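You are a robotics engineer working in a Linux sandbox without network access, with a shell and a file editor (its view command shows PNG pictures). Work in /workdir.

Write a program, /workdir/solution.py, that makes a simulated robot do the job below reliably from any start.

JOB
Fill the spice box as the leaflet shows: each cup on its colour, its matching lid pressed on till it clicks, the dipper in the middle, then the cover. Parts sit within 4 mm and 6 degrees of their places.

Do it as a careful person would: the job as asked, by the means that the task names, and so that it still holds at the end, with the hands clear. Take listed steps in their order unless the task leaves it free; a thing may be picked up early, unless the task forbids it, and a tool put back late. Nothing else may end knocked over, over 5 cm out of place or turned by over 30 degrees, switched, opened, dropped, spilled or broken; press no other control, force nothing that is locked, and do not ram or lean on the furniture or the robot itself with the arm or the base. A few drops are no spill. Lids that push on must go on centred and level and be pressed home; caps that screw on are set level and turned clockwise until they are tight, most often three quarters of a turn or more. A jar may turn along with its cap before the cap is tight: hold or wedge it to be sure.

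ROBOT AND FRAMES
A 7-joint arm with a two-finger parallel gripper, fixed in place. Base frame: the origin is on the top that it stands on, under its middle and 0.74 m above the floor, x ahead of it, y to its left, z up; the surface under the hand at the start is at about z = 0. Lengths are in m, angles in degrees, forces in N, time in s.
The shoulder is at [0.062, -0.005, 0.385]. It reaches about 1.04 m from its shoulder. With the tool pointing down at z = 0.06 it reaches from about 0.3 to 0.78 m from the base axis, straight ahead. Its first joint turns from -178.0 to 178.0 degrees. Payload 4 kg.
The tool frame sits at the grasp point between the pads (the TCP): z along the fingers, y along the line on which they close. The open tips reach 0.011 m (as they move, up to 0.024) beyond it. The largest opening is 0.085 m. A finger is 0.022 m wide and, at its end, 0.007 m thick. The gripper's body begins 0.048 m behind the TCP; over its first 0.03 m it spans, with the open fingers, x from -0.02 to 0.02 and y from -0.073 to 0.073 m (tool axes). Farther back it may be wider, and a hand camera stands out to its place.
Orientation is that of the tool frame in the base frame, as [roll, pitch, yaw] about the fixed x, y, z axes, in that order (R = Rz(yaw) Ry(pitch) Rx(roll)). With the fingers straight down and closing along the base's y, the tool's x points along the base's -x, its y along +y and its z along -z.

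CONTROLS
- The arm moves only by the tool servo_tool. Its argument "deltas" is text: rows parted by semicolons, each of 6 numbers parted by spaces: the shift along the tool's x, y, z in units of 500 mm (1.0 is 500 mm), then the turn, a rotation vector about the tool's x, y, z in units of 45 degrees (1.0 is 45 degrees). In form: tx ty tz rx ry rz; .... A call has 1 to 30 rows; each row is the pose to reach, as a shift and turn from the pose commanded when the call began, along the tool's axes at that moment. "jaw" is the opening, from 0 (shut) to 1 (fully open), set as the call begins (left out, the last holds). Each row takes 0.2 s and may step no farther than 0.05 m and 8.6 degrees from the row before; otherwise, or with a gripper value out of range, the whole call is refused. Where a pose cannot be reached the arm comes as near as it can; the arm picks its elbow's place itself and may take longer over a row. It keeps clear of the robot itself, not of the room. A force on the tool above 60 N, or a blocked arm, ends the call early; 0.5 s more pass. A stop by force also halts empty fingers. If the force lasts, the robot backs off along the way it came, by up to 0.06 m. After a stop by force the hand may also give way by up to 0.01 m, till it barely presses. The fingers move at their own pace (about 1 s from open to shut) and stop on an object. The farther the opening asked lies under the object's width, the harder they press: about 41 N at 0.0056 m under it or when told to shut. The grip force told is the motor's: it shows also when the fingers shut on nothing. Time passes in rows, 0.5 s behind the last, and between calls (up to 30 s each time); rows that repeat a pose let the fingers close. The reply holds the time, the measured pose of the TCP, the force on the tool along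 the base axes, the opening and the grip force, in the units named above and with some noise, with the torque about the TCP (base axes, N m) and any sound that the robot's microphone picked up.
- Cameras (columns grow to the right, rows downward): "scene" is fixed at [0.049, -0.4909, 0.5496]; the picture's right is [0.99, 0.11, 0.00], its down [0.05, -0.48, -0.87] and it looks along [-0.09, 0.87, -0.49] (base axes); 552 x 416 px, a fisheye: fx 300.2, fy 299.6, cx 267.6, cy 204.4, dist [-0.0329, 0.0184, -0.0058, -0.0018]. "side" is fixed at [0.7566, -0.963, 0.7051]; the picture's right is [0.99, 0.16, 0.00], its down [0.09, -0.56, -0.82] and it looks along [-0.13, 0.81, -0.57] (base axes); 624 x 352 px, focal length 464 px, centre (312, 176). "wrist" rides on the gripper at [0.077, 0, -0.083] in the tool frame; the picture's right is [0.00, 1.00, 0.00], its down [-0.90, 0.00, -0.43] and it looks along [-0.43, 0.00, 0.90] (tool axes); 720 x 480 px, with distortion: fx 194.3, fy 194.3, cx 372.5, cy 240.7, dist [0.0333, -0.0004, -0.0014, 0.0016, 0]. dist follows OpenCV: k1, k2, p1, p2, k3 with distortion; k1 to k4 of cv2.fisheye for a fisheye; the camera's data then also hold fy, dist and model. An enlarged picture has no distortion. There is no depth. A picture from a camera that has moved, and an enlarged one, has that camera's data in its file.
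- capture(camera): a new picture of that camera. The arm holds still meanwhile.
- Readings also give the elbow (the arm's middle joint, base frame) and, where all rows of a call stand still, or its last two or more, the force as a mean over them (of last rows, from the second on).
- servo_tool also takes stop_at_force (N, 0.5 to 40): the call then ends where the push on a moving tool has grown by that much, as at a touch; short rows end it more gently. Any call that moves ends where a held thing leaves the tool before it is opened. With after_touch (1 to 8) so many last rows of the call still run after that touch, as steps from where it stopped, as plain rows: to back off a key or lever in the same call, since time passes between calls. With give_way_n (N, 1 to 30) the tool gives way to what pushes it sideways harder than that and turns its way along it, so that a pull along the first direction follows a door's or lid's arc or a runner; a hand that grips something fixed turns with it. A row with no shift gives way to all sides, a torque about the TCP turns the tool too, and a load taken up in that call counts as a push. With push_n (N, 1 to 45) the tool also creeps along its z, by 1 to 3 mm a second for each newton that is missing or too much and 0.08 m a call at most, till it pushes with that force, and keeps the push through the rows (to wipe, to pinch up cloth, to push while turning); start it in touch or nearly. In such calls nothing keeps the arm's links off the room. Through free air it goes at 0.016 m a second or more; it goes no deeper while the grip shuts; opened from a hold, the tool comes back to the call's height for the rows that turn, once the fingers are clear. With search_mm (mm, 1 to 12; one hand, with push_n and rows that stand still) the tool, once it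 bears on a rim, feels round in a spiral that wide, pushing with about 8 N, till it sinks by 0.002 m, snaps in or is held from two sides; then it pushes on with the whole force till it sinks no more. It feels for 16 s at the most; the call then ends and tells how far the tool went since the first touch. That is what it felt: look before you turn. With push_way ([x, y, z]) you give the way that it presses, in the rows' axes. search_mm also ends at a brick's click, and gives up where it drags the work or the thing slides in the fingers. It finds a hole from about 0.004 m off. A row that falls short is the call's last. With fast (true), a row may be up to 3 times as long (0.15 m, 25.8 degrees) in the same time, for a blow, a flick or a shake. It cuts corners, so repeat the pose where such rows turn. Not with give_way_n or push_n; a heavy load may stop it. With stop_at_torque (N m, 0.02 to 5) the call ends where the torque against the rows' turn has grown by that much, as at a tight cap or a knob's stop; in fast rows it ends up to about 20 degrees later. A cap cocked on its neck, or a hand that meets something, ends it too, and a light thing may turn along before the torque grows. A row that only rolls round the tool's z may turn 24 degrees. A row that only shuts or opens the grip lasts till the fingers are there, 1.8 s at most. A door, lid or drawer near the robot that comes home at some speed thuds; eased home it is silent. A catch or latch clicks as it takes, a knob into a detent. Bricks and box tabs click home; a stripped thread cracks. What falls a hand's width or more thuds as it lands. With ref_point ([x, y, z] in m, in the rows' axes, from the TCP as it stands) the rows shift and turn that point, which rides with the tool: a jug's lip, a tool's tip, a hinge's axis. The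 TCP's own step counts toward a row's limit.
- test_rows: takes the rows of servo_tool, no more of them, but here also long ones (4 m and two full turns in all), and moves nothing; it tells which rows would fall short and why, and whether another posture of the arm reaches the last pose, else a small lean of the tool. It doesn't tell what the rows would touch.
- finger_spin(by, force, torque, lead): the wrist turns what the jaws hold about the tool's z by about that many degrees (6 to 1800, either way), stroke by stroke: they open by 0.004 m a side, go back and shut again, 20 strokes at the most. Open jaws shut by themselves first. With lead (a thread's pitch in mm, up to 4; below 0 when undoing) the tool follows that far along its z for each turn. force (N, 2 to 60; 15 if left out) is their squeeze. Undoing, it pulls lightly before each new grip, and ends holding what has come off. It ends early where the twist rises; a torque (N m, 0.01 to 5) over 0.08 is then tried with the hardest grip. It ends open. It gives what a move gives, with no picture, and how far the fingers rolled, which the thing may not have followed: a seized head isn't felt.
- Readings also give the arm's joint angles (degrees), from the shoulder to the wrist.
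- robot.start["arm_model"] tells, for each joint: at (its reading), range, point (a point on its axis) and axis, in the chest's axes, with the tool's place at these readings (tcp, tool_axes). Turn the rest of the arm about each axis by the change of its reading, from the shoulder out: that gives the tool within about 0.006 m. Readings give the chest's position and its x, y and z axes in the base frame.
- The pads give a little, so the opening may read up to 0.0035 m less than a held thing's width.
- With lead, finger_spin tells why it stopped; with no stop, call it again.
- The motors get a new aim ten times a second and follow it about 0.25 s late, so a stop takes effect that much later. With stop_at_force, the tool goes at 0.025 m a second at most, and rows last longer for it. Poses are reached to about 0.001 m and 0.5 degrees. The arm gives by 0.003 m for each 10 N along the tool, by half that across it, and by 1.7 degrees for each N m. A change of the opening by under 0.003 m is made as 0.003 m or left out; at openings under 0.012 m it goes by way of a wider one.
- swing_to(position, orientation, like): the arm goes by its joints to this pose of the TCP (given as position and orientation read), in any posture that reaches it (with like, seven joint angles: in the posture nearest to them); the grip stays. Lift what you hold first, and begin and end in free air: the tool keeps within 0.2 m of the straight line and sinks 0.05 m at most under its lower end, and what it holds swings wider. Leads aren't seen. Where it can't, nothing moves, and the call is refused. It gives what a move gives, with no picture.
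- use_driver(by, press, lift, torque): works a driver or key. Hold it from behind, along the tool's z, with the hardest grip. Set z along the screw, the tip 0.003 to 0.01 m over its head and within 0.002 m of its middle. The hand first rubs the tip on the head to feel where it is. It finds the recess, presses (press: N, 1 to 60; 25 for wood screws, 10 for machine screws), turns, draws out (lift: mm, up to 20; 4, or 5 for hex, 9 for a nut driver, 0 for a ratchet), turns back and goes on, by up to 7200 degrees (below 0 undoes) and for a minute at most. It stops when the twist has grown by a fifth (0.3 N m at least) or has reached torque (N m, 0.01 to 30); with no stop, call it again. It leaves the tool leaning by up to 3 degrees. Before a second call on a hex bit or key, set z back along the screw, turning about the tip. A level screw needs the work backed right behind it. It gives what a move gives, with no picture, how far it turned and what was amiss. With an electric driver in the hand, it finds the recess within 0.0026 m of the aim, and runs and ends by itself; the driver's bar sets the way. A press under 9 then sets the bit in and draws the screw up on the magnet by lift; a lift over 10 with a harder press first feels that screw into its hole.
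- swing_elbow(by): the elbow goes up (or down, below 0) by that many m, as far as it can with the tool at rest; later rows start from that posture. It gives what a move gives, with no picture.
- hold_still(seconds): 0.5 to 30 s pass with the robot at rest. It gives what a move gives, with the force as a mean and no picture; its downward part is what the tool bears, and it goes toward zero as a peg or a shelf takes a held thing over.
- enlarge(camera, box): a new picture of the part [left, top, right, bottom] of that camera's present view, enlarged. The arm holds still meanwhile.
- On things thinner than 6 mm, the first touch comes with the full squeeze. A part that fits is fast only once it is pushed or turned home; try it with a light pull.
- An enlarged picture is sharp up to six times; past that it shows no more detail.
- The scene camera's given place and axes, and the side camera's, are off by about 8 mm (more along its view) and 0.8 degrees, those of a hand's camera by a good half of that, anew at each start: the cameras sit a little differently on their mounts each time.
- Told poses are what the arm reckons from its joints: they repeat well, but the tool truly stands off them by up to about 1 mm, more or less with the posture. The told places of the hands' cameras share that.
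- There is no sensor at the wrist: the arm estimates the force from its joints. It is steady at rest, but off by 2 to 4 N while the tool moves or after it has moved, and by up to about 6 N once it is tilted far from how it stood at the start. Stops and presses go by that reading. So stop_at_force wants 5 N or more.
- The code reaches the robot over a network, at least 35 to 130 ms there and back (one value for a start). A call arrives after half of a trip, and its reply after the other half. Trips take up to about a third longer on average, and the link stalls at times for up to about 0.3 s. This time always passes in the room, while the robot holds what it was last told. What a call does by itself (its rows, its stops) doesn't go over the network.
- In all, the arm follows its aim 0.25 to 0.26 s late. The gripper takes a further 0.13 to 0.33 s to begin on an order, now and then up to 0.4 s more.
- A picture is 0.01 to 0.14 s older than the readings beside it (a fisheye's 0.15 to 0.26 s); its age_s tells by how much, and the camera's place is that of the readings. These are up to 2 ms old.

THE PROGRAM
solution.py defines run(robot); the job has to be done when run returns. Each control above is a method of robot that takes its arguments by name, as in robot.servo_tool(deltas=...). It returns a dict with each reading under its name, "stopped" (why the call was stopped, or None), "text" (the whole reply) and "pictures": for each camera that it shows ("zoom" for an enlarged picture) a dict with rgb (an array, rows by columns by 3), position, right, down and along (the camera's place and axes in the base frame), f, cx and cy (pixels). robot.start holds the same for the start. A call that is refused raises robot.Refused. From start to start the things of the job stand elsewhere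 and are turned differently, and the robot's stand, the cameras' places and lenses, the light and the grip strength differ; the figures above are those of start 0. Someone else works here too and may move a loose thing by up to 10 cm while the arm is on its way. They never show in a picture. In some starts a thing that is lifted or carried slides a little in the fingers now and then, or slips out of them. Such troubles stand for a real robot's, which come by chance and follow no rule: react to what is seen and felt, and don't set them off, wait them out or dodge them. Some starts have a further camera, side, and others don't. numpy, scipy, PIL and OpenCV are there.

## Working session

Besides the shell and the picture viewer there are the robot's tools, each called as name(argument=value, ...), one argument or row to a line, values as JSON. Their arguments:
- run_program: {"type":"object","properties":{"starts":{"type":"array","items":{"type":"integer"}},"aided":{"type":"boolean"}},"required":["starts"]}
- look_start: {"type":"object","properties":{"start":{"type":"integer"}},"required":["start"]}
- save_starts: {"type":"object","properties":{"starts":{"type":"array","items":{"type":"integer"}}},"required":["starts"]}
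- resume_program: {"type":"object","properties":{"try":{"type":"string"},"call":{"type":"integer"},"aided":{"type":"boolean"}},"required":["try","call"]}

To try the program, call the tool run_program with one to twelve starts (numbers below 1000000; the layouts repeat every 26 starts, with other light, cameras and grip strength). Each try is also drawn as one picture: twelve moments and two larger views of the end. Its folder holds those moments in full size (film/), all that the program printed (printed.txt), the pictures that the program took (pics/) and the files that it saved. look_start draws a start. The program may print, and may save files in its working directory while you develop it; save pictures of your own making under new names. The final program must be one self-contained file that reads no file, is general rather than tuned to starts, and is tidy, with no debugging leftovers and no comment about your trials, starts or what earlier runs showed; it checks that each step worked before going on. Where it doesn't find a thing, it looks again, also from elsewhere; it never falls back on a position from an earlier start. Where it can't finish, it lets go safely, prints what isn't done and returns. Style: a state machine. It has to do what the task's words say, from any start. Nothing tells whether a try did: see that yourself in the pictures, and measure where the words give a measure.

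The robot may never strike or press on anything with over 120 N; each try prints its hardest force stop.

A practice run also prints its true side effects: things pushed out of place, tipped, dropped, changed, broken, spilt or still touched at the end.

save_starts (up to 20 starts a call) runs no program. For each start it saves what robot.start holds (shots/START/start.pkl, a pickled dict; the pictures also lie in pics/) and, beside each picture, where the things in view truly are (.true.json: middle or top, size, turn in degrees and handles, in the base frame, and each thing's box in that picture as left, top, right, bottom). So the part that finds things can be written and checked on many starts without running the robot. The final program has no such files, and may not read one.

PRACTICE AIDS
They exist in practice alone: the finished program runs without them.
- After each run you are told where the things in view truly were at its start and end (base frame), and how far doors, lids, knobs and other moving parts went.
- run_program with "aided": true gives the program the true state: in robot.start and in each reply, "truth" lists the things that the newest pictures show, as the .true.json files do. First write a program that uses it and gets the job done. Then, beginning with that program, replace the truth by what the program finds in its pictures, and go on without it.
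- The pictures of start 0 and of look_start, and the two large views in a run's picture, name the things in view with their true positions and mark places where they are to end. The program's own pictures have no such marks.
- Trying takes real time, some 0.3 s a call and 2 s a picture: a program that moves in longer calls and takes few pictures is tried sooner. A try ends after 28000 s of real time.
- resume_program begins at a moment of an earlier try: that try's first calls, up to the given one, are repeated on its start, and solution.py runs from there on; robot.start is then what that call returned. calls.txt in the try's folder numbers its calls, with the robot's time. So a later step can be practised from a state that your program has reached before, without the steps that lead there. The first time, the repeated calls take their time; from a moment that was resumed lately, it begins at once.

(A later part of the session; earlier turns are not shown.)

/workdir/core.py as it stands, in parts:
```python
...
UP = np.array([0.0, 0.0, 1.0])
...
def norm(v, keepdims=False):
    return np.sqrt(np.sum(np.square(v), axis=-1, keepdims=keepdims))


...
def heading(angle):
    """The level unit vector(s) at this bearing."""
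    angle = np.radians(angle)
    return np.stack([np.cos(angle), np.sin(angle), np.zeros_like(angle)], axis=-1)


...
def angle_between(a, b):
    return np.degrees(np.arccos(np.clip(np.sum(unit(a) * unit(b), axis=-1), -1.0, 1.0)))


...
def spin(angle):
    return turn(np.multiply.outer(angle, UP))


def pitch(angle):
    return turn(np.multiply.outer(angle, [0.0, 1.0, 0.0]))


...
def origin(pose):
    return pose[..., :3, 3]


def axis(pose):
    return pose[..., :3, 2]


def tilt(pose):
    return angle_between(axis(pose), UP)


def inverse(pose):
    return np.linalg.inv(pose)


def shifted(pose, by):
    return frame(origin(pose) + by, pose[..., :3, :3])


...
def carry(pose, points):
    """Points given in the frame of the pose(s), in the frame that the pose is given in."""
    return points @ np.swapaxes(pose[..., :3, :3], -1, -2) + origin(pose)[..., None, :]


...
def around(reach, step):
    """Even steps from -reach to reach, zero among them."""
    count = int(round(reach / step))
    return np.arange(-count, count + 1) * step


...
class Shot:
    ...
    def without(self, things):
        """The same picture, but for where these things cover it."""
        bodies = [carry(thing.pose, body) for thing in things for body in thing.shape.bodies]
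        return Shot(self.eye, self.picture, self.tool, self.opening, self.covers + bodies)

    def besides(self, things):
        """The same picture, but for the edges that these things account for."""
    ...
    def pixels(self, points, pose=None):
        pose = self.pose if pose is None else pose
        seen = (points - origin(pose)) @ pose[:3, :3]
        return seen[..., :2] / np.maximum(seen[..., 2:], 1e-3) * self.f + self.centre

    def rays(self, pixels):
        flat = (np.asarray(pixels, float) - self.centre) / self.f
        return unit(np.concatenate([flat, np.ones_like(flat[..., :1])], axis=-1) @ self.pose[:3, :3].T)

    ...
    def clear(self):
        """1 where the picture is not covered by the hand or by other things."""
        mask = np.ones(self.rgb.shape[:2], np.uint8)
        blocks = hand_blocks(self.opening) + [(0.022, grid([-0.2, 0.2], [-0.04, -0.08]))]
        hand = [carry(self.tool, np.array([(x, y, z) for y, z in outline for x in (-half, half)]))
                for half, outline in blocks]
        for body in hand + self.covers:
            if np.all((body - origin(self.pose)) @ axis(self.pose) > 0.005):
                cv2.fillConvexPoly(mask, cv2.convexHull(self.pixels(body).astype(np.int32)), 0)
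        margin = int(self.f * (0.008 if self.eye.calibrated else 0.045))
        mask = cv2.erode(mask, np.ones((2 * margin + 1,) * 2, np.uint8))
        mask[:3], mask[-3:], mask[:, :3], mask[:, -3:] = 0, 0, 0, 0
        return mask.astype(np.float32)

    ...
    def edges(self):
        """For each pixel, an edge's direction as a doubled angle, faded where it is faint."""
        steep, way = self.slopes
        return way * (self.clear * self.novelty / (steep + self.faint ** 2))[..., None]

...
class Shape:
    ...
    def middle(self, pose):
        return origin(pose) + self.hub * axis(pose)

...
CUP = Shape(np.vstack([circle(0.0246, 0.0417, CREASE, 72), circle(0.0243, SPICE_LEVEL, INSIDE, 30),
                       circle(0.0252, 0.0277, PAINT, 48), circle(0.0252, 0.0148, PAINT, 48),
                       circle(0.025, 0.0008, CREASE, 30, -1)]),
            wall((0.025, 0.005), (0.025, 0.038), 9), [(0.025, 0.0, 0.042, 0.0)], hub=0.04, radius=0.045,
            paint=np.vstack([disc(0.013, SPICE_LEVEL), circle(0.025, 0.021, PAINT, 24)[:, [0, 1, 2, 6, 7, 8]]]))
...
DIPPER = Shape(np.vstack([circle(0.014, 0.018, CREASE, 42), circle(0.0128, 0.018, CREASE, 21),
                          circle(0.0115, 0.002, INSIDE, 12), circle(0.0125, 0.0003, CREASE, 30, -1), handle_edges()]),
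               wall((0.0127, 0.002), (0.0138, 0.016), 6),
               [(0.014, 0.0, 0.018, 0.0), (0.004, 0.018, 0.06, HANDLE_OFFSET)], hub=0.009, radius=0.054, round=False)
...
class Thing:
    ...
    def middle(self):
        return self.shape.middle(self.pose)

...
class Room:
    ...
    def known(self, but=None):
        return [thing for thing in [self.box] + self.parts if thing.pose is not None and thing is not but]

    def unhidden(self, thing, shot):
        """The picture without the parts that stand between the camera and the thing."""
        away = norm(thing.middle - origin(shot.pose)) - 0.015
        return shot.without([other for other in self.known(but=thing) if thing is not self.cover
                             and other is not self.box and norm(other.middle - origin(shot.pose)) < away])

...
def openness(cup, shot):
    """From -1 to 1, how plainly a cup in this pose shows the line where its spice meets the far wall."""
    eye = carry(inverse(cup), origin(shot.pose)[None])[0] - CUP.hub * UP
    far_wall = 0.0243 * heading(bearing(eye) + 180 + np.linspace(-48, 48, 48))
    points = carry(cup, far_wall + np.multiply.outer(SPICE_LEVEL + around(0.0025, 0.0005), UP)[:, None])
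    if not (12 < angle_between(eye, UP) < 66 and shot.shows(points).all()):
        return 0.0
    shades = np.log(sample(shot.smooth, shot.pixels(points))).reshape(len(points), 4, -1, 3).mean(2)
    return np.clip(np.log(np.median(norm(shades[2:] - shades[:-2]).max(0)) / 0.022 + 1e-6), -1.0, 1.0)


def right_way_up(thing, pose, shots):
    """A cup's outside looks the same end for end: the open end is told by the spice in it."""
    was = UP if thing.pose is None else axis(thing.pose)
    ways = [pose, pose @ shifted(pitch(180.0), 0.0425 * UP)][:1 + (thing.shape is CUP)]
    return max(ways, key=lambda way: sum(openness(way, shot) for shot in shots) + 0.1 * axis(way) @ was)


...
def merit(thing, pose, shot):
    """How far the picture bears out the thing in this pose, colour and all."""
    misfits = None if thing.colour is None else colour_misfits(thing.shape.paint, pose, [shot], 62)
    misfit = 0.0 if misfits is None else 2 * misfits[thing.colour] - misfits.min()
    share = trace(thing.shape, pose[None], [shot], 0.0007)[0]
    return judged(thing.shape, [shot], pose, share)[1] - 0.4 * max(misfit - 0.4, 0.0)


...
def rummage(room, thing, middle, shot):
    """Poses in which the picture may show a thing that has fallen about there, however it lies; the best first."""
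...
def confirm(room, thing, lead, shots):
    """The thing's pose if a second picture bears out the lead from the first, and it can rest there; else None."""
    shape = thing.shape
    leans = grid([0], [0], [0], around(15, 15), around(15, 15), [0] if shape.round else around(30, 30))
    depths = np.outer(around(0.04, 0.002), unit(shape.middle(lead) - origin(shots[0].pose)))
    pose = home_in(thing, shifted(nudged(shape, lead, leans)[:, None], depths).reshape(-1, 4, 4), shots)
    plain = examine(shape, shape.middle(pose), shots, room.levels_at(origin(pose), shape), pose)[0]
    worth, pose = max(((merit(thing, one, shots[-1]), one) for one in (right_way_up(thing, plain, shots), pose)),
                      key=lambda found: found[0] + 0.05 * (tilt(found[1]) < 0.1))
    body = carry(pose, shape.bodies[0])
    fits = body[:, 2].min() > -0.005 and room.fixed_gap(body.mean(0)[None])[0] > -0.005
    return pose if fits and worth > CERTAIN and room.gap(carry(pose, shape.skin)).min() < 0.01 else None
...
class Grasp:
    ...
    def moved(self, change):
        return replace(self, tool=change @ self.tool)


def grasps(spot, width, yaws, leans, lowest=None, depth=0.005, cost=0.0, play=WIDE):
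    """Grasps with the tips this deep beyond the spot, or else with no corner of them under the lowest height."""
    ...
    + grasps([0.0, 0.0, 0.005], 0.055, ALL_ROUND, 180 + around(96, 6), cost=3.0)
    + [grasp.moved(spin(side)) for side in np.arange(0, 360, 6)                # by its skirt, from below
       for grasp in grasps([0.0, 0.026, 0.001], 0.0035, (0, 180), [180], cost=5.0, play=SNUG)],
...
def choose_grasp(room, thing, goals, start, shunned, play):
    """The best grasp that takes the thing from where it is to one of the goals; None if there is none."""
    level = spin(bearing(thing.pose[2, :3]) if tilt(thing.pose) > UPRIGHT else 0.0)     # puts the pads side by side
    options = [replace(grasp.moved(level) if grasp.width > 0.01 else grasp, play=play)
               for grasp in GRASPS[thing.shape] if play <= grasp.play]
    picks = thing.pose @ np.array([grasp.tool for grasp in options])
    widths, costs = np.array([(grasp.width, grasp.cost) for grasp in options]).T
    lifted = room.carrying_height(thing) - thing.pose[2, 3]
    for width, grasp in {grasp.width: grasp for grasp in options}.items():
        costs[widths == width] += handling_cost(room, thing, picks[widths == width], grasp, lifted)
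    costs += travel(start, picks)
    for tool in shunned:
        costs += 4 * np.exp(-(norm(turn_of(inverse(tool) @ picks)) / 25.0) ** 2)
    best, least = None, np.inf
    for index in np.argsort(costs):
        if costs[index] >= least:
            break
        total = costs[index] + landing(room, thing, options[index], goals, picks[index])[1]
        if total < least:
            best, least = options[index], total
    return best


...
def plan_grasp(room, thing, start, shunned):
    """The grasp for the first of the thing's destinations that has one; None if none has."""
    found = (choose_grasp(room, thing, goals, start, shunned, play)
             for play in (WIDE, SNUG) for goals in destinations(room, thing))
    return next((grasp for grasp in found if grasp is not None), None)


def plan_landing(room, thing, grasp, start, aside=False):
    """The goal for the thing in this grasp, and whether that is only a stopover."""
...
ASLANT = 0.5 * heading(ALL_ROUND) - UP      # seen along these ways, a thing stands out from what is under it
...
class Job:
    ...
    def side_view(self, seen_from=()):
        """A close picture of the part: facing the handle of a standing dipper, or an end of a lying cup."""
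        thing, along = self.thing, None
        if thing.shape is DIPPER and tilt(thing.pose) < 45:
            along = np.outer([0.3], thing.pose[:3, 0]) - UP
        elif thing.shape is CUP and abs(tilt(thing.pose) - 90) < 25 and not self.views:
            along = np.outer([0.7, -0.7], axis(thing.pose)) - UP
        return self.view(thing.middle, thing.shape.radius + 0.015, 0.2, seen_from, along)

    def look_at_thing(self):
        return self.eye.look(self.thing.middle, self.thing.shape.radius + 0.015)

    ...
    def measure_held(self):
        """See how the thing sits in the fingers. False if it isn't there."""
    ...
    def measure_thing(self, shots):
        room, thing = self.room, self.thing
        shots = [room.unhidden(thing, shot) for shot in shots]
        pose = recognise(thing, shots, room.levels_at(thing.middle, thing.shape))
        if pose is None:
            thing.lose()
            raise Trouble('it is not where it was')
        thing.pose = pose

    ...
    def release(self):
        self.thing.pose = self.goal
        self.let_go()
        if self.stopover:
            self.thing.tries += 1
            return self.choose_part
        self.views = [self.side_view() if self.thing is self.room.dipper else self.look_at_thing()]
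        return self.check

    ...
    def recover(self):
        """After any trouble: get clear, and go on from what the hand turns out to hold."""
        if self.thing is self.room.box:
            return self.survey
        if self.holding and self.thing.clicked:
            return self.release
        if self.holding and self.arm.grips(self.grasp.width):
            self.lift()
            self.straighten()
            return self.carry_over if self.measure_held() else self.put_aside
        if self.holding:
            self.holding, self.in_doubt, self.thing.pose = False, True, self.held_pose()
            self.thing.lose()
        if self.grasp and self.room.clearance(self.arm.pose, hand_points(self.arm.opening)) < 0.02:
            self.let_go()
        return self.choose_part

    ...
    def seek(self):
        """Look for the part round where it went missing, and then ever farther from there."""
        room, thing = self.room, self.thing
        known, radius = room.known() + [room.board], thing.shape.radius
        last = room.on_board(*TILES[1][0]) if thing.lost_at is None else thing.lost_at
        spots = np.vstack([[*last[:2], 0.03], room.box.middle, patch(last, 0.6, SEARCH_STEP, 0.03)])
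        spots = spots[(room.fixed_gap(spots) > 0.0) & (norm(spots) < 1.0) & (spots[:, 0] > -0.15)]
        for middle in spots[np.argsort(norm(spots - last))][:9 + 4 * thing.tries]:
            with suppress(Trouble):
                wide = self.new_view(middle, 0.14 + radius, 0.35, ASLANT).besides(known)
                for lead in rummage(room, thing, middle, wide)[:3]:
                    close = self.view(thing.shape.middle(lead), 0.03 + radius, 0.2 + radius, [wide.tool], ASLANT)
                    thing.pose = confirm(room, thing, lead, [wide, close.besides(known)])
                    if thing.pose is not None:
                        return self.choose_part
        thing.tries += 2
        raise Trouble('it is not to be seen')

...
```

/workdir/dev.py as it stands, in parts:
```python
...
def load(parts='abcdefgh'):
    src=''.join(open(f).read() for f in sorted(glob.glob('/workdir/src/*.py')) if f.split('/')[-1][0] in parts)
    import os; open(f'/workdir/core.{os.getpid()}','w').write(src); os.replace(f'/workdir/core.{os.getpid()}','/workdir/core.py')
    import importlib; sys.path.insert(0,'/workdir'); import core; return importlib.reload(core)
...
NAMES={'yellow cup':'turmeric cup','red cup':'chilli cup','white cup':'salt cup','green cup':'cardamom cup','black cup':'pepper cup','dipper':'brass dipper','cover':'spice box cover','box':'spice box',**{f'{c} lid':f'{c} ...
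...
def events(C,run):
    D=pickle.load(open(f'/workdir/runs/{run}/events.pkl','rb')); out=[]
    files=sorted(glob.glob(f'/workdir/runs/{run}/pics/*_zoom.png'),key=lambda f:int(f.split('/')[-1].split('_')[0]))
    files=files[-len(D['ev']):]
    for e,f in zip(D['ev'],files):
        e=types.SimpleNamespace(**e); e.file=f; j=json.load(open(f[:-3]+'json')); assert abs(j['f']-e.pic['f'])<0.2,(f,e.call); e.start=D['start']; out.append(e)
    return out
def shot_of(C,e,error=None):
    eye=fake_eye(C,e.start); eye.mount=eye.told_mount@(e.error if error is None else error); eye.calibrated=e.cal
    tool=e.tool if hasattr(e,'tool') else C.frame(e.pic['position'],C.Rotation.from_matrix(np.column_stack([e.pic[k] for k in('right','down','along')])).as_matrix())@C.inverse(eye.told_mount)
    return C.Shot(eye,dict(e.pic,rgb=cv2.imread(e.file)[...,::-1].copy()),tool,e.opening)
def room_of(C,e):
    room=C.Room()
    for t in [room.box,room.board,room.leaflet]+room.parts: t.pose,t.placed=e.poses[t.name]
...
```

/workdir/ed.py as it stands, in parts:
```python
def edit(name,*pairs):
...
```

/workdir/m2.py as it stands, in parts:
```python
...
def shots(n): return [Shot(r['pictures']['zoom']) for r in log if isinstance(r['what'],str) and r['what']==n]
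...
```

View /workdir/v/a.png

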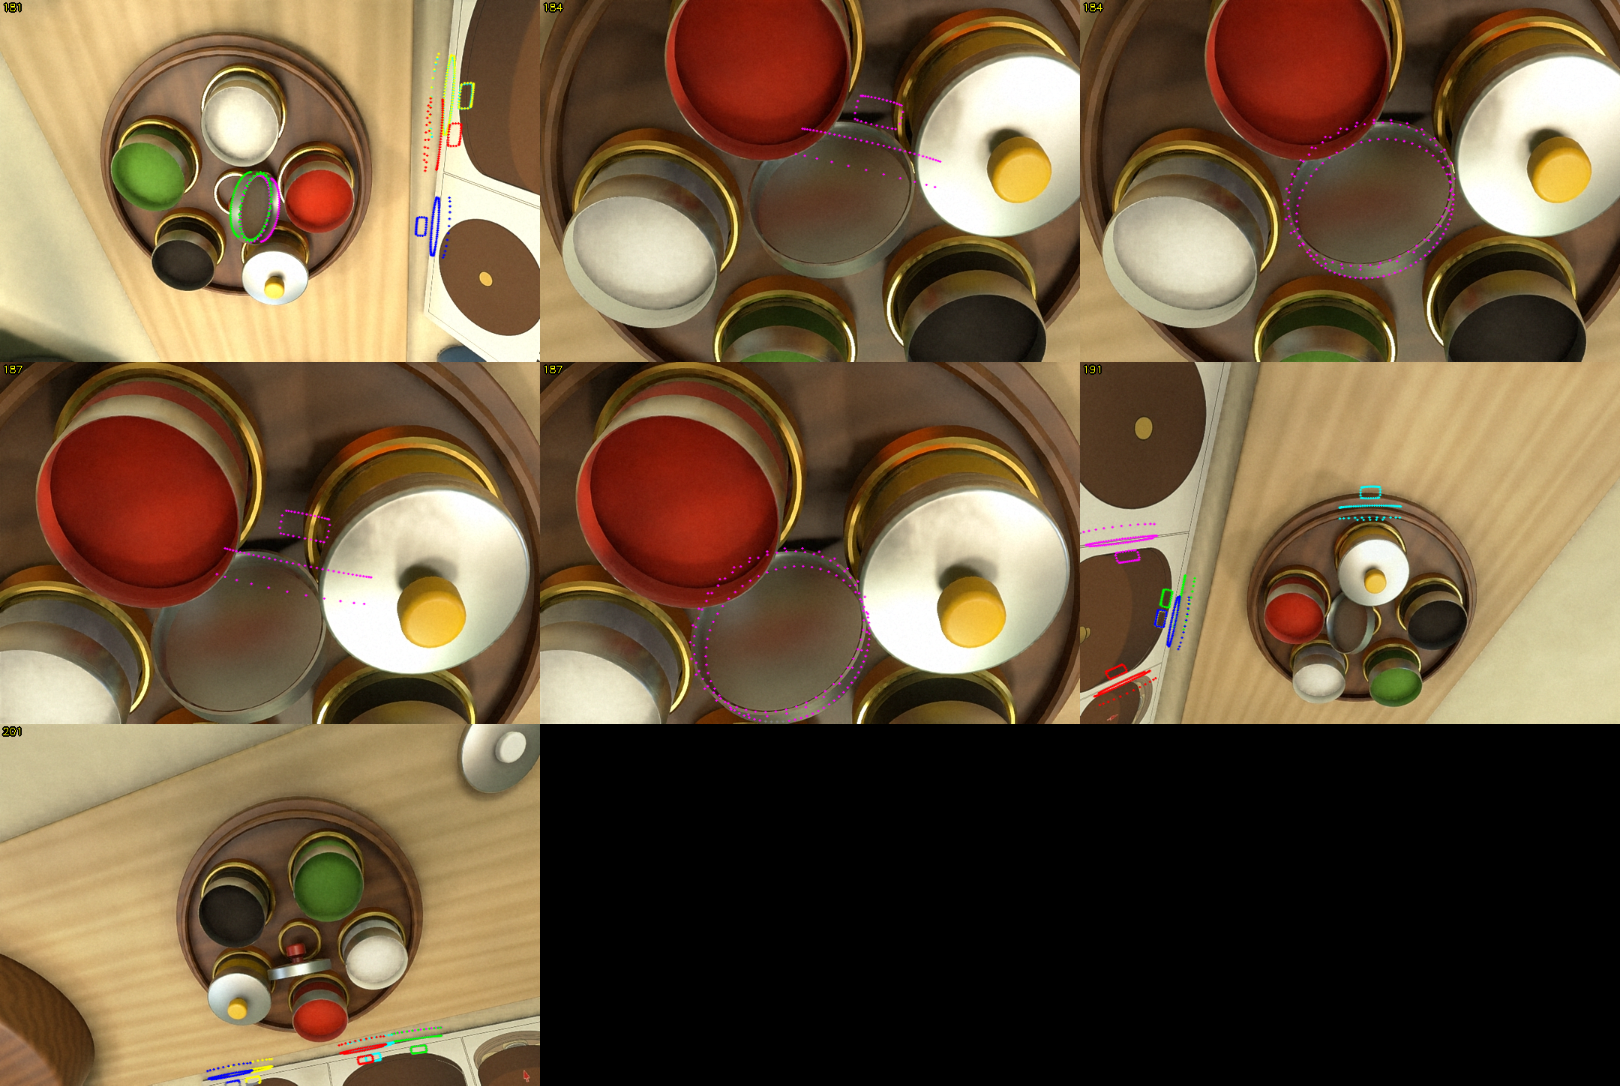

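```bash
cd /workdir; cat src/b_arm.py; sed -n 1,62p src/d_shape.py; cat src/z_dev.py; cat ed.py
```

```text
# ---------------------------------------------------------------------------------------------
# The arm and the hand
# ---------------------------------------------------------------------------------------------

SHOULDER = np.array([0.06, 0.0, 0.385])
UPPER_ARM, FOREARM, HAND_LENGTH = 0.421, 0.314, 0.31
WRIST_SPAN = (0.252, 0.724)       # from the shoulder to the wrist, a little inside the joints' ranges
MAX_TWIST, MAX_BEND, MAX_LEAN = 160.0, 112.0, 58.0
FULL_OPENING = 0.085
GIVE = 0.0003                     # the arm gives by this much for each N along the tool
FINGERS_DOWN = turn([180.0, 0.0, 0.0])


def hand_pose(position, yaw, lean=0.0):
    """The tool with its camera toward yaw and its fingers leaning that way by lean."""
    return shifted(spin(yaw) @ FINGERS_DOWN @ pitch(lean), position)


def wrist_of(tool):
    return origin(tool) - HAND_LENGTH * axis(tool) - SHOULDER


def yaw_and_lean(tool):
    """Split the tool's attitude into a yaw and a lean (a rotation vector in the yawed frame)."""
    lean = swing(-UP, axis(tool))
    yaw = bearing((turn(-lean) @ tool)[..., :3, 0])
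    return yaw, np.einsum('...ij,...j->...i', spin(-yaw)[..., :3, :3], lean)


def twist_of(tool):
    """How far the camera's side of the hand is turned from facing away from the robot."""
    return wrap(yaw_and_lean(tool)[0] - bearing(wrist_of(tool)))


def arm_slack(tool):
    """By how much the arm reaches the pose(s), in m; 1 degree counts as 2 mm. Below 0 it doesn't."""
    wrist = wrist_of(tool)
    span = norm(wrist)
    at_wrist = np.arccos(np.clip((FOREARM ** 2 + span ** 2 - UPPER_ARM ** 2) / (2 * FOREARM * span), -1, 1))
    slope = np.arcsin(wrist[..., 2] / span) - at_wrist
    forearm = heading(bearing(wrist)) * np.cos(slope)[..., None] + np.multiply.outer(np.sin(slope), UP)
    return np.minimum.reduce([span - WRIST_SPAN[0], WRIST_SPAN[1] - span,
                              0.002 * (MAX_BEND - angle_between(forearm, axis(tool)))])


def fingertip(opening):
    """How far the tips reach beyond the TCP: they swing on links as the jaws close."""
    return np.sqrt(0.0572 ** 2 - (opening / 2 - 0.005) ** 2) - 0.0325


def hand_blocks(opening):
    """The fingers and the palm as convex blocks in the tool frame: (half width, outline in y, z)."""
    pad, tip = opening / 2, fingertip(opening)
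    finger = [(0.011, [(pad, tip), (pad + 0.007, tip), (pad + 0.007, tip - 0.038), (pad, tip - 0.038)]),
              (0.008, [(pad + 0.007, tip - 0.008), (pad + 0.012, tip - 0.018), (pad + 0.016, tip - 0.04),
                       (pad + 0.007, tip - 0.04)]),
              (0.0195, [(pad + 0.002, tip - 0.046), (pad + 0.016, tip - 0.043), (pad + 0.03, tip - 0.054),
                        (0.052 + pad / 2, -0.062), (0.04, -0.1), (0.006, -0.07)])]
    blocks = [(half, np.array(outline) * [side, 1]) for half, outline in finger for side in (-1, 1)]
    return blocks + [(0.03, np.array([(-0.035, -0.06), (0.035, -0.06), (0.035, -0.07), (-0.035, -0.07)]))]


def hand_points(opening):
    """Points on the skin of the hand, its cameras and the wrist, in the tool frame."""
    points = []
    for half, outline in hand_blocks(opening):
        for a, b in zip(outline, np.roll(outline, -1, axis=0)):
            edge = np.linspace(a, b, 1 + int(norm(b - a) / 0.012), endpoint=False)
            points += [(x, y, z) for y, z in edge for x in (-half, 0.0, half)]
    points += list(grid([0.055, 0.08, 0.105], [-0.03, 0.0, 0.03], [-0.07, -0.12]))
    points += list(grid([0.085], [-0.05, 0.0, 0.05], [-0.15, -0.2]))
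    points += [0.048 * heading(a) - z * UP for a in range(0, 360, 45) for z in (0.1, 0.16, 0.23, 0.31)]
    return np.array(points)


class Trouble(Exception):
    """A step did not work."""


class Arm:
    """Moves the tool through poses in the base frame and keeps the latest readings."""

    STEP, TURN, ROWS = 0.045, 8.0, 20

    def __init__(self, robot):
        self.robot, self.reply, self.heard = robot, robot.start, ''
        self.aim = self.pose

    @property
    def pose(self):
        axes = Rotation.from_euler('xyz', self.reply['orientation'], degrees=True).as_matrix()
        return frame(self.reply['position'], axes)

    @property
    def opening(self):
        return self.reply['opening']

    @property
    def joints(self):
        return self.reply['joint angles']

    @property
    def twist(self):
        """The twist of the hand; near half a turn, the wrist joints tell which way round it got there."""
        twist, joints = twist_of(self.aim), self.joints
        if abs(twist) > 135 and twist * (joints[6] + joints[4] * np.cos(np.radians(joints[5]))) < 0:
            twist -= np.sign(twist) * 360
        return twist

    def _send(self, poses, **options):
        steps = inverse(self.aim) @ np.array(poses)
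        rows = np.hstack([origin(steps) / 0.5, turn_of(steps) / 45.0])
        deltas = '; '.join(' '.join(f'{value:.6f}' for value in row) for row in rows)
        self.reply = self.robot.servo_tool(deltas=deltas, **options)
        self.heard += ' '.join(line for line in self.reply['text'].splitlines() if line.startswith('heard'))
        self.aim = self.pose if self.reply['stopped'] else poses[-1]
        return not self.reply['stopped']

    def follow(self, path, step=STEP, opening=None, **options):
        """Go through these poses on straight lines, a step a row. False if the move was stopped."""
        poses, last = [], self.aim
        for goal in path:
            way = inverse(last) @ goal
            count = int(max(norm(origin(way)) / step, norm(turn_of(way)) / self.TURN)) + 1
            poses += [last @ shifted(turn(part * turn_of(way)), part * origin(way))
                      for part in np.arange(1, count + 1) / count]
            last = goal
        poses.append(last)
        if opening is not None:
            options['jaw'] = float(min(opening / FULL_OPENING, 1.0))
        calls = np.array_split(np.array(poses), (len(poses) - 1) // self.ROWS + 1)
        return all(self._send(rows, **options) for rows in calls)

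    def go(self, *path, step=STEP, opening=None):
        """Move through free air, and make up for a small miss."""
        for way in (path, path[-1:]):
            if not self.follow(way, step, opening):
                raise Trouble(f'the arm was stopped on its way ({self.reply["stopped"]})')
            miss = inverse(self.aim) @ self.pose
            size = max(norm(origin(miss)) / 0.002, norm(turn_of(miss)) / 1.5)
            if size < 1:
                self.aim = self.aim @ shifted(turn(turn_of(miss) / 3), origin(miss) / 3)
                return
            self.aim = self.pose
            if size > 5:
                break
        if size > 2:
            raise Trouble('the arm fell short of its goal')

    def raise_elbow(self):
        self.reply = self.robot.swing_elbow(by=0.4)

    def repose(self, joints):
        """Take the posture nearest to these joint angles; the tool ends where it is."""
        self.reply = self.robot.swing_to(position=self.reply['position'], orientation=self.reply['orientation'],
                                         like=[float(angle) for angle in joints])
        self.aim = self.pose

    def feel(self, goal, force, step=0.002):
        """Move slowly toward the goal. True if the push grew by that force on the way."""
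        return not self.follow([goal], step, stop_at_force=force)

    def feel_round(self, force, reach):
        """Bear down with that force, and feel round in a spiral for a way to sink."""
        self._send([self.aim] * 2, push_n=force, search_mm=1000 * reach, push_way=list(-self.aim[2, :3]))
        self.aim = self.pose

    def grips(self, width):
        """Whether the jaws rest on something of this width."""
        return max(width - 0.004, 0.001) < self.opening < width + 0.0025

    def jaws(self, opening):
        """Drive the fingers to this opening and wait till they rest."""
        self._send([self.aim], jaw=float(np.clip(opening / FULL_OPENING, 0.0, 1.0)))


# ---------------------------------------------------------------------------------------------
# The things' shapes, and fitting them to pictures
# ---------------------------------------------------------------------------------------------

BOARD_TOP, BOARD_HALF = 0.012, np.array([0.43, 0.14])
LEAFLET_FACE, LEAFLET_HALF = shifted(turn([60.0, 0.0, 0.0]), [0.0, -0.019, 0.134]), np.array([0.21, 0.15])
BOX_FLOOR, SEAT_CIRCLE = 0.012, 0.062
SEAT_BEARINGS = np.array([18.0, 90.0, 162.0, 234.0, 306.0])
LID_ON_CUP = 0.035                # the height of a clicked lid's foot above the cup's
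SPICE_LEVEL = 0.0317              # above a cup's foot
HANDLE_OFFSET = 0.013             # the dipper's handle stands this far along its x
COLOUR_NAMES = ('yellow', 'red', 'white', 'green', 'black')     # in the order of the seats
CREASE, PAINT, RIM_LINE, OUTLINE, INSIDE = range(5)


def circle(radius, height, rule, count, faces=1.0, at=(0.0, 0.0)):
    """Edge points as rows: place, direction, the normals of the two faces that meet there, rule.

    The rule tells when the edge shows: a crease when either face does, paint when the wall does, a rim line
    when the flat face does, an outline when only one face does, and an edge inside when one can look in.
    """
    out = heading(np.arange(count) * 360.0 / count)
    return np.column_stack([radius * out + [*at, height], np.cross(UP, out), out,
                            np.tile(faces * UP, (count, 1)), np.full(count, rule)])


def line(start, end, first, second, rule, count):
    places = np.linspace(start, end, count)
    rest = [*unit(np.subtract(end, start)), *first, *second, rule]
    return np.column_stack([places, np.tile(rest, (count, 1))])


def panel(pose, half_x, half_y):
    """The four edges of a rectangle round the origin of the pose."""
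    corners = carry(pose, np.array([(1, 1, 0), (-1, 1, 0), (-1, -1, 0), (1, -1, 0)]) * [half_x, half_y, 0.0])
    return np.vstack([line(a, b, axis(pose), UP, PAINT, 45) for a, b in zip(corners, np.roll(corners, 1, 0))])


def ramp(value):
    return np.clip(value / 0.1, 0.0, 1.0)


@dataclass(eq=False)
class Shape:
    edges: np.ndarray
    walls: np.ndarray             # (radius, height) of points on the outline of its round walls
    solids: list                  # cylinders that fill it: (radius, foot, top, shift along x)
    hub: float                    # the height of its plainest circle
    radius: float                 # of a ball round the hub that holds it
    round: bool = True            # whether a turn about its axis leaves it the same
    paint: np.ndarray = None      # points that bear its colour, with their normals
    brim: float = np.inf          # what is higher than this does not show from below

    @cached_property
    def bodies(self):
        """For each of its solids, points on the rims."""
        return [np.array([r * heading(a) + [x, 0.0, z] for z in (foot, top)
                          for a in np.arange(0, 360, 10 if r > 0.05 else 20)]) for r, foot, top, x in self.solids]

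    @cached_property
    def skin(self):
        return np.vstack(self.bodies)


# ---- development wrapper ----
import pickle, time, traceback, copy, resource, builtins
_NAMES={'yellow cup':'turmeric cup','red cup':'chilli cup','white cup':'salt cup','green cup':'cardamom cup','black cup':'pepper cup','dipper':'brass dipper','cover':'spice box cover','box':'spice box',**{f'{c} lid':f'{c} knobbed lid' for c in('yellow','red','white','green','black')}}
def run(robot):
    np.set_printoptions(precision=1,suppress=True,legacy='1.25',linewidth=200)
    G=globals(); LOG=open('log.txt','w',buffering=1); EV=[]; T={}; t0=time.time(); n=[0]; cur=['start']
    def log(*a): builtins.print(*a,file=LOG)
    def snap(): 
        return dict(state=cur[0],thing=job.thing.name,call=n[0],opening=job.arm.opening,error=inverse(job.eye.told_mount)@job.eye.mount,cal=job.eye.calibrated,
            poses={t.name:(None if t.pose is None else t.pose.copy(),t.placed) for t in [job.room.box,job.room.board,job.room.leaflet]+job.room.parts},
            grasp=job.grasp and (job.grasp.tool.copy(),job.grasp.width),goal=job.goal,holding=job.holding,aim=job.arm.aim.copy(),tool=job.arm.pose,truth=dict(T))
    class R:
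        Refused=robot.Refused; start=robot.start
        def __getattr__(s,k):
            def f(**kw):
                z=getattr(robot,k)(**kw); n[0]+=1
                for t in z.get('truth') or []: T[t['name']]=dict(t,call=n[0])
                if k=='enlarge': EV.append(dict(snap(),pic={a:b for a,b in z['pictures']['zoom'].items() if a!='rgb'}))
                else:
                    ex=[l for l in z['text'].splitlines() if l.startswith('heard')]+([z['stopped'][:70]] if z['stopped'] else [])
                    if 'search_mm' in kw: ex.append(' | '.join(l for l in z['text'].splitlines() if 'search' in l or 'feel' in l or 'felt' in l or 'touch' in l))
                    if ex or 'stop_at_force' in kw or cur[0] in('grip','release'): log('      #%d'%n[0],(np.array(z['position'])*1000),'F',z['force'],'op %.1f'%(z['opening']*1000),z['grasp_force'],kw.get('stop_at_force',''),*ex)
                    if JOINTS or 'short' in z['text']: log('        J#%d'%n[0],k if k!='servo_tool' else '',z['joint angles'],'elbow %.2f'%z['elbow'][2],'twist %.0f'%twist_of(job.arm.aim),*[l[:200] for l in z['text'].splitlines() if 'short' in l or 'reach' in l])
                    low[0]=min(low[0],z['elbow'][2])
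                return z
            return f
    low=[1.]
    if RESUME: D=pickle.load(open(f'/workdir/runs/{RESUME[0]}/events.pkl','rb')); R.start=D['start']
    job=Job(R())
    def miss(t):
        if t.pose is None: return t.name+' NONE'
        s='%s %s t%.1f'%(t.name,origin(t.pose)*1000,tilt(t.pose))+('' if t.shape.round else ' y%.1f'%bearing(t.pose[:3,0]))
        tr=T.get(_NAMES.get(t.name))
        if tr and tr['call']>=n[0]-1: s+=' ERR %s t%s y%s'%((origin(t.pose)+axis(t.pose)*max(x[2] for x in t.shape.solids)/2-tr['centre'])*1000,tr['tilt'],tr['yaw'])
        return s
    def spy(name,show):
        fn=G[name]
        def f(*a,**k):
            r=fn(*a,**k); log('     ',name,show(r,a)); return r
        G[name]=f
    sh=lambda r,a:'None' if r[0] is None else '%s t%.1f y%.0f share %.2f'%(origin(r[0])*1000,tilt(r[0]),bearing(r[0][:3,0]),r[1])
    for k in('find_box','find_cover','find_board','find_leaflet','find_filled_box'): spy(k,sh)
    spy('find_held',lambda r,a:sh(r,a)+' slid %s turn %s'%((lambda d:(origin(d)*1000,turn_of(d)))(inverse(a[2].tool)@r[0]@a[1].tool)))
    spy('calibrate',lambda r,a:'%s %s %s'%(origin(r)*1000,origin(a[0].mount)*1000,turn_of(inverse(a[0].told_mount)@a[0].mount).round(2).tolist()))
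    spy('plan_grasp',lambda r,a:r and 'w%.0f+%.0f lean %.0f pick twist %.0f lean %s'%(r.width*1000,r.play*1000,angle_between(axis(r.tool),-UP),twist_of(a[1].pose@r.tool),yaw_and_lean(a[1].pose@r.tool)[1]))
    spy('plan_landing',lambda r,a:'%s t%.0f stopover %s twist %.0f'%(origin(r[0])*1000,tilt(r[0]),r[1],twist_of(r[0]@a[2].tool)))
    spy('rummage',lambda r,a:'leads %s'%[(origin(p)*1000).round().tolist() for p in r])
    spy('confirm',lambda r,a:'%s truth %s'%(r if r is None else '%s t%.0f'%(origin(r)*1000,tilt(r)),[(t['centre'],t['tilt'],n[0]-t['call']) for t in [T.get(_NAMES[a[1].name])] if t]))
    ex=G['examine']
    def examine(*a,**k):
        r=ex(*a,**k)
        if cur[0] in('approach','check','inspect'): log('      examine',len(a[2]),sh(r,a))
        return r
    G['examine']=examine; ft=G['polish']
    def fit(shape,*a,**k):
        r=ft(shape,*a,**k)
        if cur[0] in('align','inspect','check') and len(a)==3 and len(a[0])>30 and (shape is BOX or cur[0]=='align'): log('      fit',sh(r,a))
        return r
    G['polish']=fit
    def wrap_state(name):
        fn=getattr(job,name)
        def f():
            cur[0]=name; log('#%d %.0fs t=%.0f %s [%s]'%(n[0],time.time()-t0,job.arm.reply['clock'],name.upper(),job.thing.name))
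            try: r=fn()
            except Exception as e:
                log('   !!',repr(e)); raise
            if name=='list_parts' and ONLY: job.room.parts.sort(key=lambda t:t.name not in ONLY)
            if name=='check' and ONLY and all(t.placed for t in job.room.parts if t.name in ONLY): return job.finish
            if name in('list_parts',): [log('     ',miss(t)) for t in job.room.parts]
            if name=='inspect': log('      unplaced',[t.name for t in job.room.parts if not t.placed and t.pose is not None and job.room.is_over_box(t)])
            if name in('approach','check','seek'): log('     ',miss(job.thing),'' if name!='check' else 'goal %s y%.1f'%(origin(job.goal)*1000,bearing(job.goal[:3,0])))
            if name=='set_down': log('      short %.1f lateral %s'%((job.held_pose()[2,3]-job.goal[2,3])*1000,origin(job.held_pose()-job.goal)[:2]*1000))
            if name=='press': log('      short %.1f'%((job.held_pose()[2,3]-job.goal[2,3])*1000))
            return r
        setattr(job,name,f)
    for k in STATES: wrap_state(k)
    import random
    G['print']=lambda *a:(log('PRINT',*a),builtins.print(*a) if not DROP or 'Not done' in a[0] or 'Error' in a[0] or 'filled' in a[0] else 0)
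    if DROP:
        rnd=random.Random(str(robot.start['joint angles'])+str(DROP)); dropped=set(); mv=job.move
        def move(goal,*on,**k):
            if cur[0]=='carry_over' and job.thing.name not in dropped and not job.stopover:
                dropped.add(job.thing.name)
                if rnd.random()<DROP.get(job.thing.name.split()[-1],0):
                    pts=np.vstack([hand_points(job.arm.opening),carry(inverse(job.grasp.tool),job.thing.shape.skin)])
                    path=route(job.room,job.arm.aim,job.arm.twist,goal,pts,job.thing); i=max(1,min(len(path)-1,int(len(path)*rnd.uniform(*DROP['span']))))
                    job.arm.follow(path[:i]); job.arm.follow(path[i:i+3],opening=job.grasp.width+0.02); job.thing.tries-=1
                    log('DROP',job.thing.name,i,len(path)); raise Trouble('forced drop')
            return mv(goal,*on,**k)
        job.move=move
    if RESUME:
        e=next(e for e in D['ev'] if e['call']==RESUME[1]); job.arm.reply=robot.start; job.arm.aim=job.arm.pose
        job.eye.mount=job.eye.told_mount@e['error']; job.eye.calibrated=True; job.in_doubt=True
        for t in [job.room.box,job.room.board,job.room.leaflet]+job.room.parts:
            t.pose,t.placed=e['poses'][t.name]; t.clicked=t.placed and t.shape is LID
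            if t.pose is None:
                sh_=job.eye.enlarge(WHOLE_VIEW); c=origin(sh_.pose); t.lost_at=c+0.35*(sh_.tool[:3,:3]@unit(axis(job.eye.mount)+UP)); t.tries=1
        job.survey=job.choose_part
    try: job.run()
    except Exception: log(traceback.format_exc()); print(traceback.format_exc()[-900:])
    finally:
        builtins.print('real %.0fs calls %d pics %d elbow %.2f mem %d'%(time.time()-t0,n[0],len(EV),low[0],resource.getrusage(0).ru_maxrss/1024))
        start=dict(R.start); start['pictures']={'wrist':start['pictures']['wrist']}
        pickle.dump(dict(start=start,ev=EV,end=snap()),open('events.pkl','wb'))
import os
ONLY=open('/workdir/only.txt').read().split(',') if os.path.exists('/workdir/only.txt') else None; JOINTS=True
RESUME=eval(open('/workdir/resume.txt').read()) if os.path.exists('/workdir/resume.txt') else None
DROP=eval(open('/workdir/drops.txt').read()) if os.path.exists('/workdir/drops.txt') else None
STATES='survey list_parts choose_part inspect put_aside approach grip carry_over align set_down press release check recover seek seek_box finish give_up'.split()
def edit(name,*pairs):
    import glob
    p=glob.glob(f'/workdir/src/{name}_*.py'); p=[x for x in p if 'collect' not in x][0]; s=open(p).read()
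    for a,b in zip(pairs[::2],pairs[1::2]):
        assert s.count(a)==1,(s.count(a),a)
        s=s.replace(a,b)
    open(p,'w').write(s)
```

```bash
cd /workdir; cp -r src src_024; cat > p1.py <<'E'
from ed import edit
edit('f',"if not (12 < angle_between(eye, UP) < 66 and","if not (12 < angle_between(eye, UP) < 72 and",
"""    worth, pose = max(((merit(thing, one, shots[-1]), one) for one in (right_way_up(thing, plain, shots), pose)),
                      key=lambda found: found[0] + 0.05 * (tilt(found[1]) < 0.1))
""","""    close = room.unhidden(thing, shape.middle(pose), shots[-1])
    worth, pose = max(((merit(thing, one, close), one) for one in (right_way_up(thing, plain, shots), pose)),
                      key=lambda found: found[0] + 0.05 * (tilt(found[1]) < 0.1))
""")
edit('e','''    def unhidden(self, thing, shot):
        """The picture without the parts that stand between the camera and the thing."""
        away = norm(thing.middle - origin(shot.pose)) - 0.015
''','''    def unhidden(self, thing, middle, shot):
        """The picture without the parts that stand between the camera and the thing's middle."""
        away = norm(middle - origin(shot.pose)) - 0.015
''')
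edit('h',"room.unhidden(thing, shot)","room.unhidden(thing, thing.middle, shot)",
"""        \"\"\"A close picture of the part: facing the handle of a standing dipper, or an end of a lying cup.\"\"\"
        thing, along = self.thing, None
        if thing.shape is DIPPER and tilt(thing.pose) < 45:
            along = np.outer([0.3], thing.pose[:3, 0]) - UP
        elif thing.shape is CUP and abs(tilt(thing.pose) - 90) < 25 and not self.views:
            along = np.outer([0.7, -0.7], axis(thing.pose)) - UP
""","""        \"\"\"A close picture of the part: facing the handle of a standing dipper, or an end of a tumbled cup.\"\"\"
        thing, along = self.thing, None
        if thing.shape is DIPPER and tilt(thing.pose) < 45:
            along = np.outer([0.3], thing.pose[:3, 0]) - UP
        elif thing.shape is CUP and thing.lost_at is not None and not self.views:
            along = np.outer([0.8, -0.8], axis(thing.pose)) - UP if abs(tilt(thing.pose) - 90) < 25 else ASLANT
""",
"""        self.views = [self.side_view() if self.thing is self.room.dipper else self.look_at_thing()]
""","""        self.views, tumbled = [], self.thing.shape is CUP and self.thing.lost_at is not None
        self.views = [self.side_view() if tumbled or self.thing.shape is DIPPER else self.look_at_thing()]
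""",
"ASLANT).besides(known)\n                for lead","ASLANT).without([room.leaflet]).besides(known)\n                for lead",
"known, radius = room.known() + [room.board],","known, radius = room.known() + [room.board, room.leaflet],",
"            return self.carry_over if self.measure_held() else self.put_aside","            return self.carry_over if self.measure_held() and self.thing.tries % 4 else self.put_aside")
edit('d','''        """For each of its solids, points on the rims."""
        return [np.array([r * heading(a) + [x, 0.0, z] for z in (foot, top)
                          for a in np.arange(0, 360, 10 if r > 0.05 else 20)]) for r, foot, top, x in self.solids]
''','''        """For each of its solids, points on the rims; for a flat thing, points on its edges."""
        return [np.array([r * heading(a) + [x, 0.0, z] for z in (foot, top)
                          for a in np.arange(0, 360, 10 if r > 0.05 else 20)])
                for r, foot, top, x in self.solids] or [self.edges[:, :3]]
''')
edit('c','''        for body in hand + self.covers:
            if np.all((body - origin(self.pose)) @ axis(self.pose) > 0.005):
                cv2.fillConvexPoly(mask, cv2.convexHull(self.pixels(body).astype(np.int32)), 0)
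''','''        for body in hand + self.covers:
            ahead = body[(body - origin(self.pose)) @ axis(self.pose) > 0.005]
            if len(ahead) > 0.5 * len(body):
                cv2.fillConvexPoly(mask, cv2.convexHull(self.pixels(ahead).astype(np.int32)), 0)
''')
edit('g','''    + [grasp.moved(spin(side)) for side in np.arange(0, 360, 6)  ''','''    + [grasp.moved(shifted(pitch(90.0), 0.0045 * UP))           # by its faces, as it stands on edge
       for grasp in grasps(np.zeros(3), 0.009, (90, 270), around(30, 10), depth=-0.018, cost=4.0)]
    + [grasp.moved(spin(side)) for side in np.arange(0, 360, 6)  ''',
"if grasp.width > 0.01 else grasp","if grasp.width > 0.008 else grasp")
E
python3 p1.py; cat > t61.py <<'E'
from dev import *
C=load(); from core import *
D=pickle.load(open('ends.pkl','rb')); out={True:[],False:[]}
for o in D:
    s=shot_of(C,o['e']); eye=carry(inverse(o['pose']),origin(s.pose)[None])[0]-CUP.hub*UP; a=angle_between(eye,UP)
    if 60<a<72 and o['open'] is not None: out[o['open']].append((round(float(a)),round(float(openness(o['pose'],s)),1)))
for k in out: print(k,sorted(out[k]))
for e in events(C,'024_start45'):
    if e.call in (124,126,271,273,280,283,296):
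        s=shot_of(C,e); room,th=room_of(C,e)
        print(e.call,[round(float(openness(w,s)),2) for w in [th.pose, th.pose@shifted(pitch(180.0),0.0425*UP)]])
ev={e.call:e for e in events(C,'024_start31')}
for wc,ccs in ((181,(184,187)),(191,()),(201,()),(219,())):
    e=ev[wc]; s=shot_of(C,e); room,th=room_of(C,e); th.pose=None; known=room.known()+[room.board,room.leaflet]; w=s.without([room.leaflet]).besides(known)
    p=np.array(e.truth[NAMES['red lid']]['centre'])
    mid=origin(s.pose)+s.rays(np.array(s.rgb.shape[1::-1])/2)*0.35; mid[2]=0.03
    leads=rummage(room,th,mid,w)
    print(wc,[(round(float(tilt(l))),round(float(merit(th,l,w)),2),round(1000*float(norm(origin(l)+0.013*axis(l)-p)))) for l in leads])
    for cc in ccs:
        for lead in leads[:2]:
            r=confirm(room,th,lead,[w,shot_of(C,ev[cc]).besides(known)]); print('   ',cc,r is not None and (tilt(r),norm(origin(r)+0.013*axis(r)-p)))
            if r is not None:
                th.pose=r; g=plan_grasp(room,th,e.aim,[]); print(g and (g.width,g.play,angle_between(axis(r@g.tool),-UP))); th.pose=None
for c in (304,310,316):
    e=ev[c]; room,th=room_of(C,e); g=plan_grasp(room,th,e.aim,[]); print(c,th.name,tilt(th.pose),g and (g.width,g.play,angle_between(axis(th.pose@g.tool),-UP)))
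    if g: goal,so=plan_landing(room,th,g,e.aim); print(origin(goal),tilt(goal),so,angle_between(axis(goal@g.tool),-UP))
E
OMP_NUM_THREADS=1 python3 t61.py
```

```text
True [(63, 1.0), (63, 1.0), (64, 1.0), (68, 1.0), (69, 1.0)]
False [(62, -1.0), (65, -1.0), (65, -0.1), (66, -1.0), (66, -1.0), (67, -1.0)]
124 [0.0, 1.0]
126 [0.0, 0.0]
271 [0.0, 0.47]
273 [1.0, 0.0]
280 [0.0, 1.0]
283 [-0.23, 0.0]
296 [-1.0, 0.0]
181 [(113, 0.54, 34), (114, 0.54, 23), (119, 0.54, 3), (110, 0.48, 19)]
    184 False
    184 (np.float64(119.2927766653557), np.float64(0.0016414467036791108))
(0.009, 0.018, np.float64(30.80878984520499))
    187 False
    187 False
191 [(109, 0.46, 100), (109, 0.44, 101), (115, 0.44, 10), (68, 0.43, 93), (136, 0.42, 29), (107, 0.42, 105), (110, 0.41, 98)]
201 [(118, 0.62, 6), (117, 0.51, 18), (108, 0.4, 39), (87, 0.37, 96)]
219 [(130, 0.46, 121), (129, 0.45, 117), (130, 0.44, 117), (129, 0.44, 119), (98, 0.43, 151), (115, 0.43, 101), (98, 0.43, 152), (114, 0.43, 111), (109, 0.42, 16)]
304 black lid 120.73215544972422 (0.009, 0.018, np.float64(30.73215544972425))
[0.5216803  0.21689363 0.03269211] 48.00000000000001 True 41.999999999999964
310 black lid 120.78612219633116 (0.009, 0.018, np.float64(30.78612219633117))
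[0.5216803  0.21689363 0.03269616] 47.99999999999999 True 41.99999999999997
316 black lid 120.44401254852151 (0.009, 0.018, np.float64(30.444012548521545))
[0.5216803  0.21689363 0.03269663] 48.00000000000001 True 41.99999999999995
```

```bash
cd /workdir; rm -f drops.txt; echo "('024_start31',181,{})" > resume.txt; ./build.sh; cat build.sh; grep -n "^18[01] \|^181\|^304\|^29[3-9]" runs/024_start31/calls.txt | cut -c1-150 | head -5
```

```text
#!/bin/sh
cd /workdir; cat src/[a-h]_*.py > solution.py; [ "$1" = final ] || cat src/z_dev.py >> solution.py; python3 -m pyflakes solution.py 2>/dev/null; python3 -c "import solution"
180:180 450.9 s servo_tool
181:181 451.1 s enlarge
293:293 781.1 s servo_tool
294:294 785.6 s servo_tool
295:295 785.8 s enlarge
```

resume_program(
  try="024_start31",
  call=181,
  aided=true,
)

```text
start 31: the program ran to its end; ended at 746 s after 131 calls; force stops 0; side effects: none; picture: runs/025_start31/film.png
truly, at the start (base frame, m): spice box middle [0.414, -0.014, 0.024], turned -135.0 degrees; chilli cup middle [0.733, 0.215, 0.033], turned 100.0 degrees; turmeric cup middle [0.367, 0.169, 0.027], turned -45.0 degrees; pepper cup middle [0.599, 0.042, 0.033], turned 45.0 degrees; cardamom cup middle [0.82, 0.152, 0.021], turned -138.0 degrees; salt cup middle [0.66, 0.103, 0.033], turned 45.0 degrees; brass dipper middle [0.684, 0.286, 0.042], turned 28.0 degrees; spice box cover middle [0.171, -0.272, 0.062], turned 56.0 degrees; red knobbed lid middle [0.53, 0.233, 0.025], turned 45.0 degrees; yellow knobbed lid middle [0.7, 0.393, 0.021], turned 126.0 degrees; black knobbed lid middle [0.627, 0.334, 0.025], turned -78.0 degrees; green knobbed lid middle [0.613, 0.194, 0.025], turned -99.0 degrees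; white knobbed lid middle [0.469, 0.172, 0.025], turned 45.0 degrees; pale work board middle [0.445, 0.018, 0.006], turned -135.0 degrees; spice box leaflet middle [0.62, -0.176, 0.133], turned -137.0 degrees
truly, at the end (base frame, m): spice box middle [0.414, -0.014, 0.024], turned -135.0 degrees; chilli cup middle [0.458, -0.059, 0.045], turned 70.0 degrees; turmeric cup middle [0.386, -0.07, 0.045], turned -83.0 degrees; pepper cup middle [0.352, -0.005, 0.045], turned -8.0 degrees; cardamom cup middle [0.404, 0.047, 0.045], turned -161.0 degrees; salt cup middle [0.47, 0.014, 0.045], turned 60.0 degrees; brass dipper middle [0.415, -0.015, 0.054], turned -132.0 degrees; spice box cover middle [0.415, -0.013, 0.074], turned 116.0 degrees; red knobbed lid middle [0.458, -0.059, 0.072], turned -115.0 degrees; yellow knobbed lid middle [0.386, -0.07, 0.072], turned 138.0 degrees; black knobbed lid middle [0.352, -0.005, 0.072], turned -109.0 degrees; green knobbed lid middle [0.404, 0.047, 0.072], turned -114.0 degrees; white knobbed lid middle [0.47, 0.014, 0.072], turned 30.0 degrees; pale work board middle [0.446, 0.018, 0.006], turned -135.0 degrees; spice box leaflet middle [0.62, -0.176, 0.133], turned -137.0 degrees
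truly, parts that move: light switch rocker turns from -7 (shut) to 7 (open) degrees: 7 at the start, 7 to 7 on the way, 7 at the end
The spice box is filled and covered.
real 1490s calls 131 pics 36 elbow 0.35 mem 425
```

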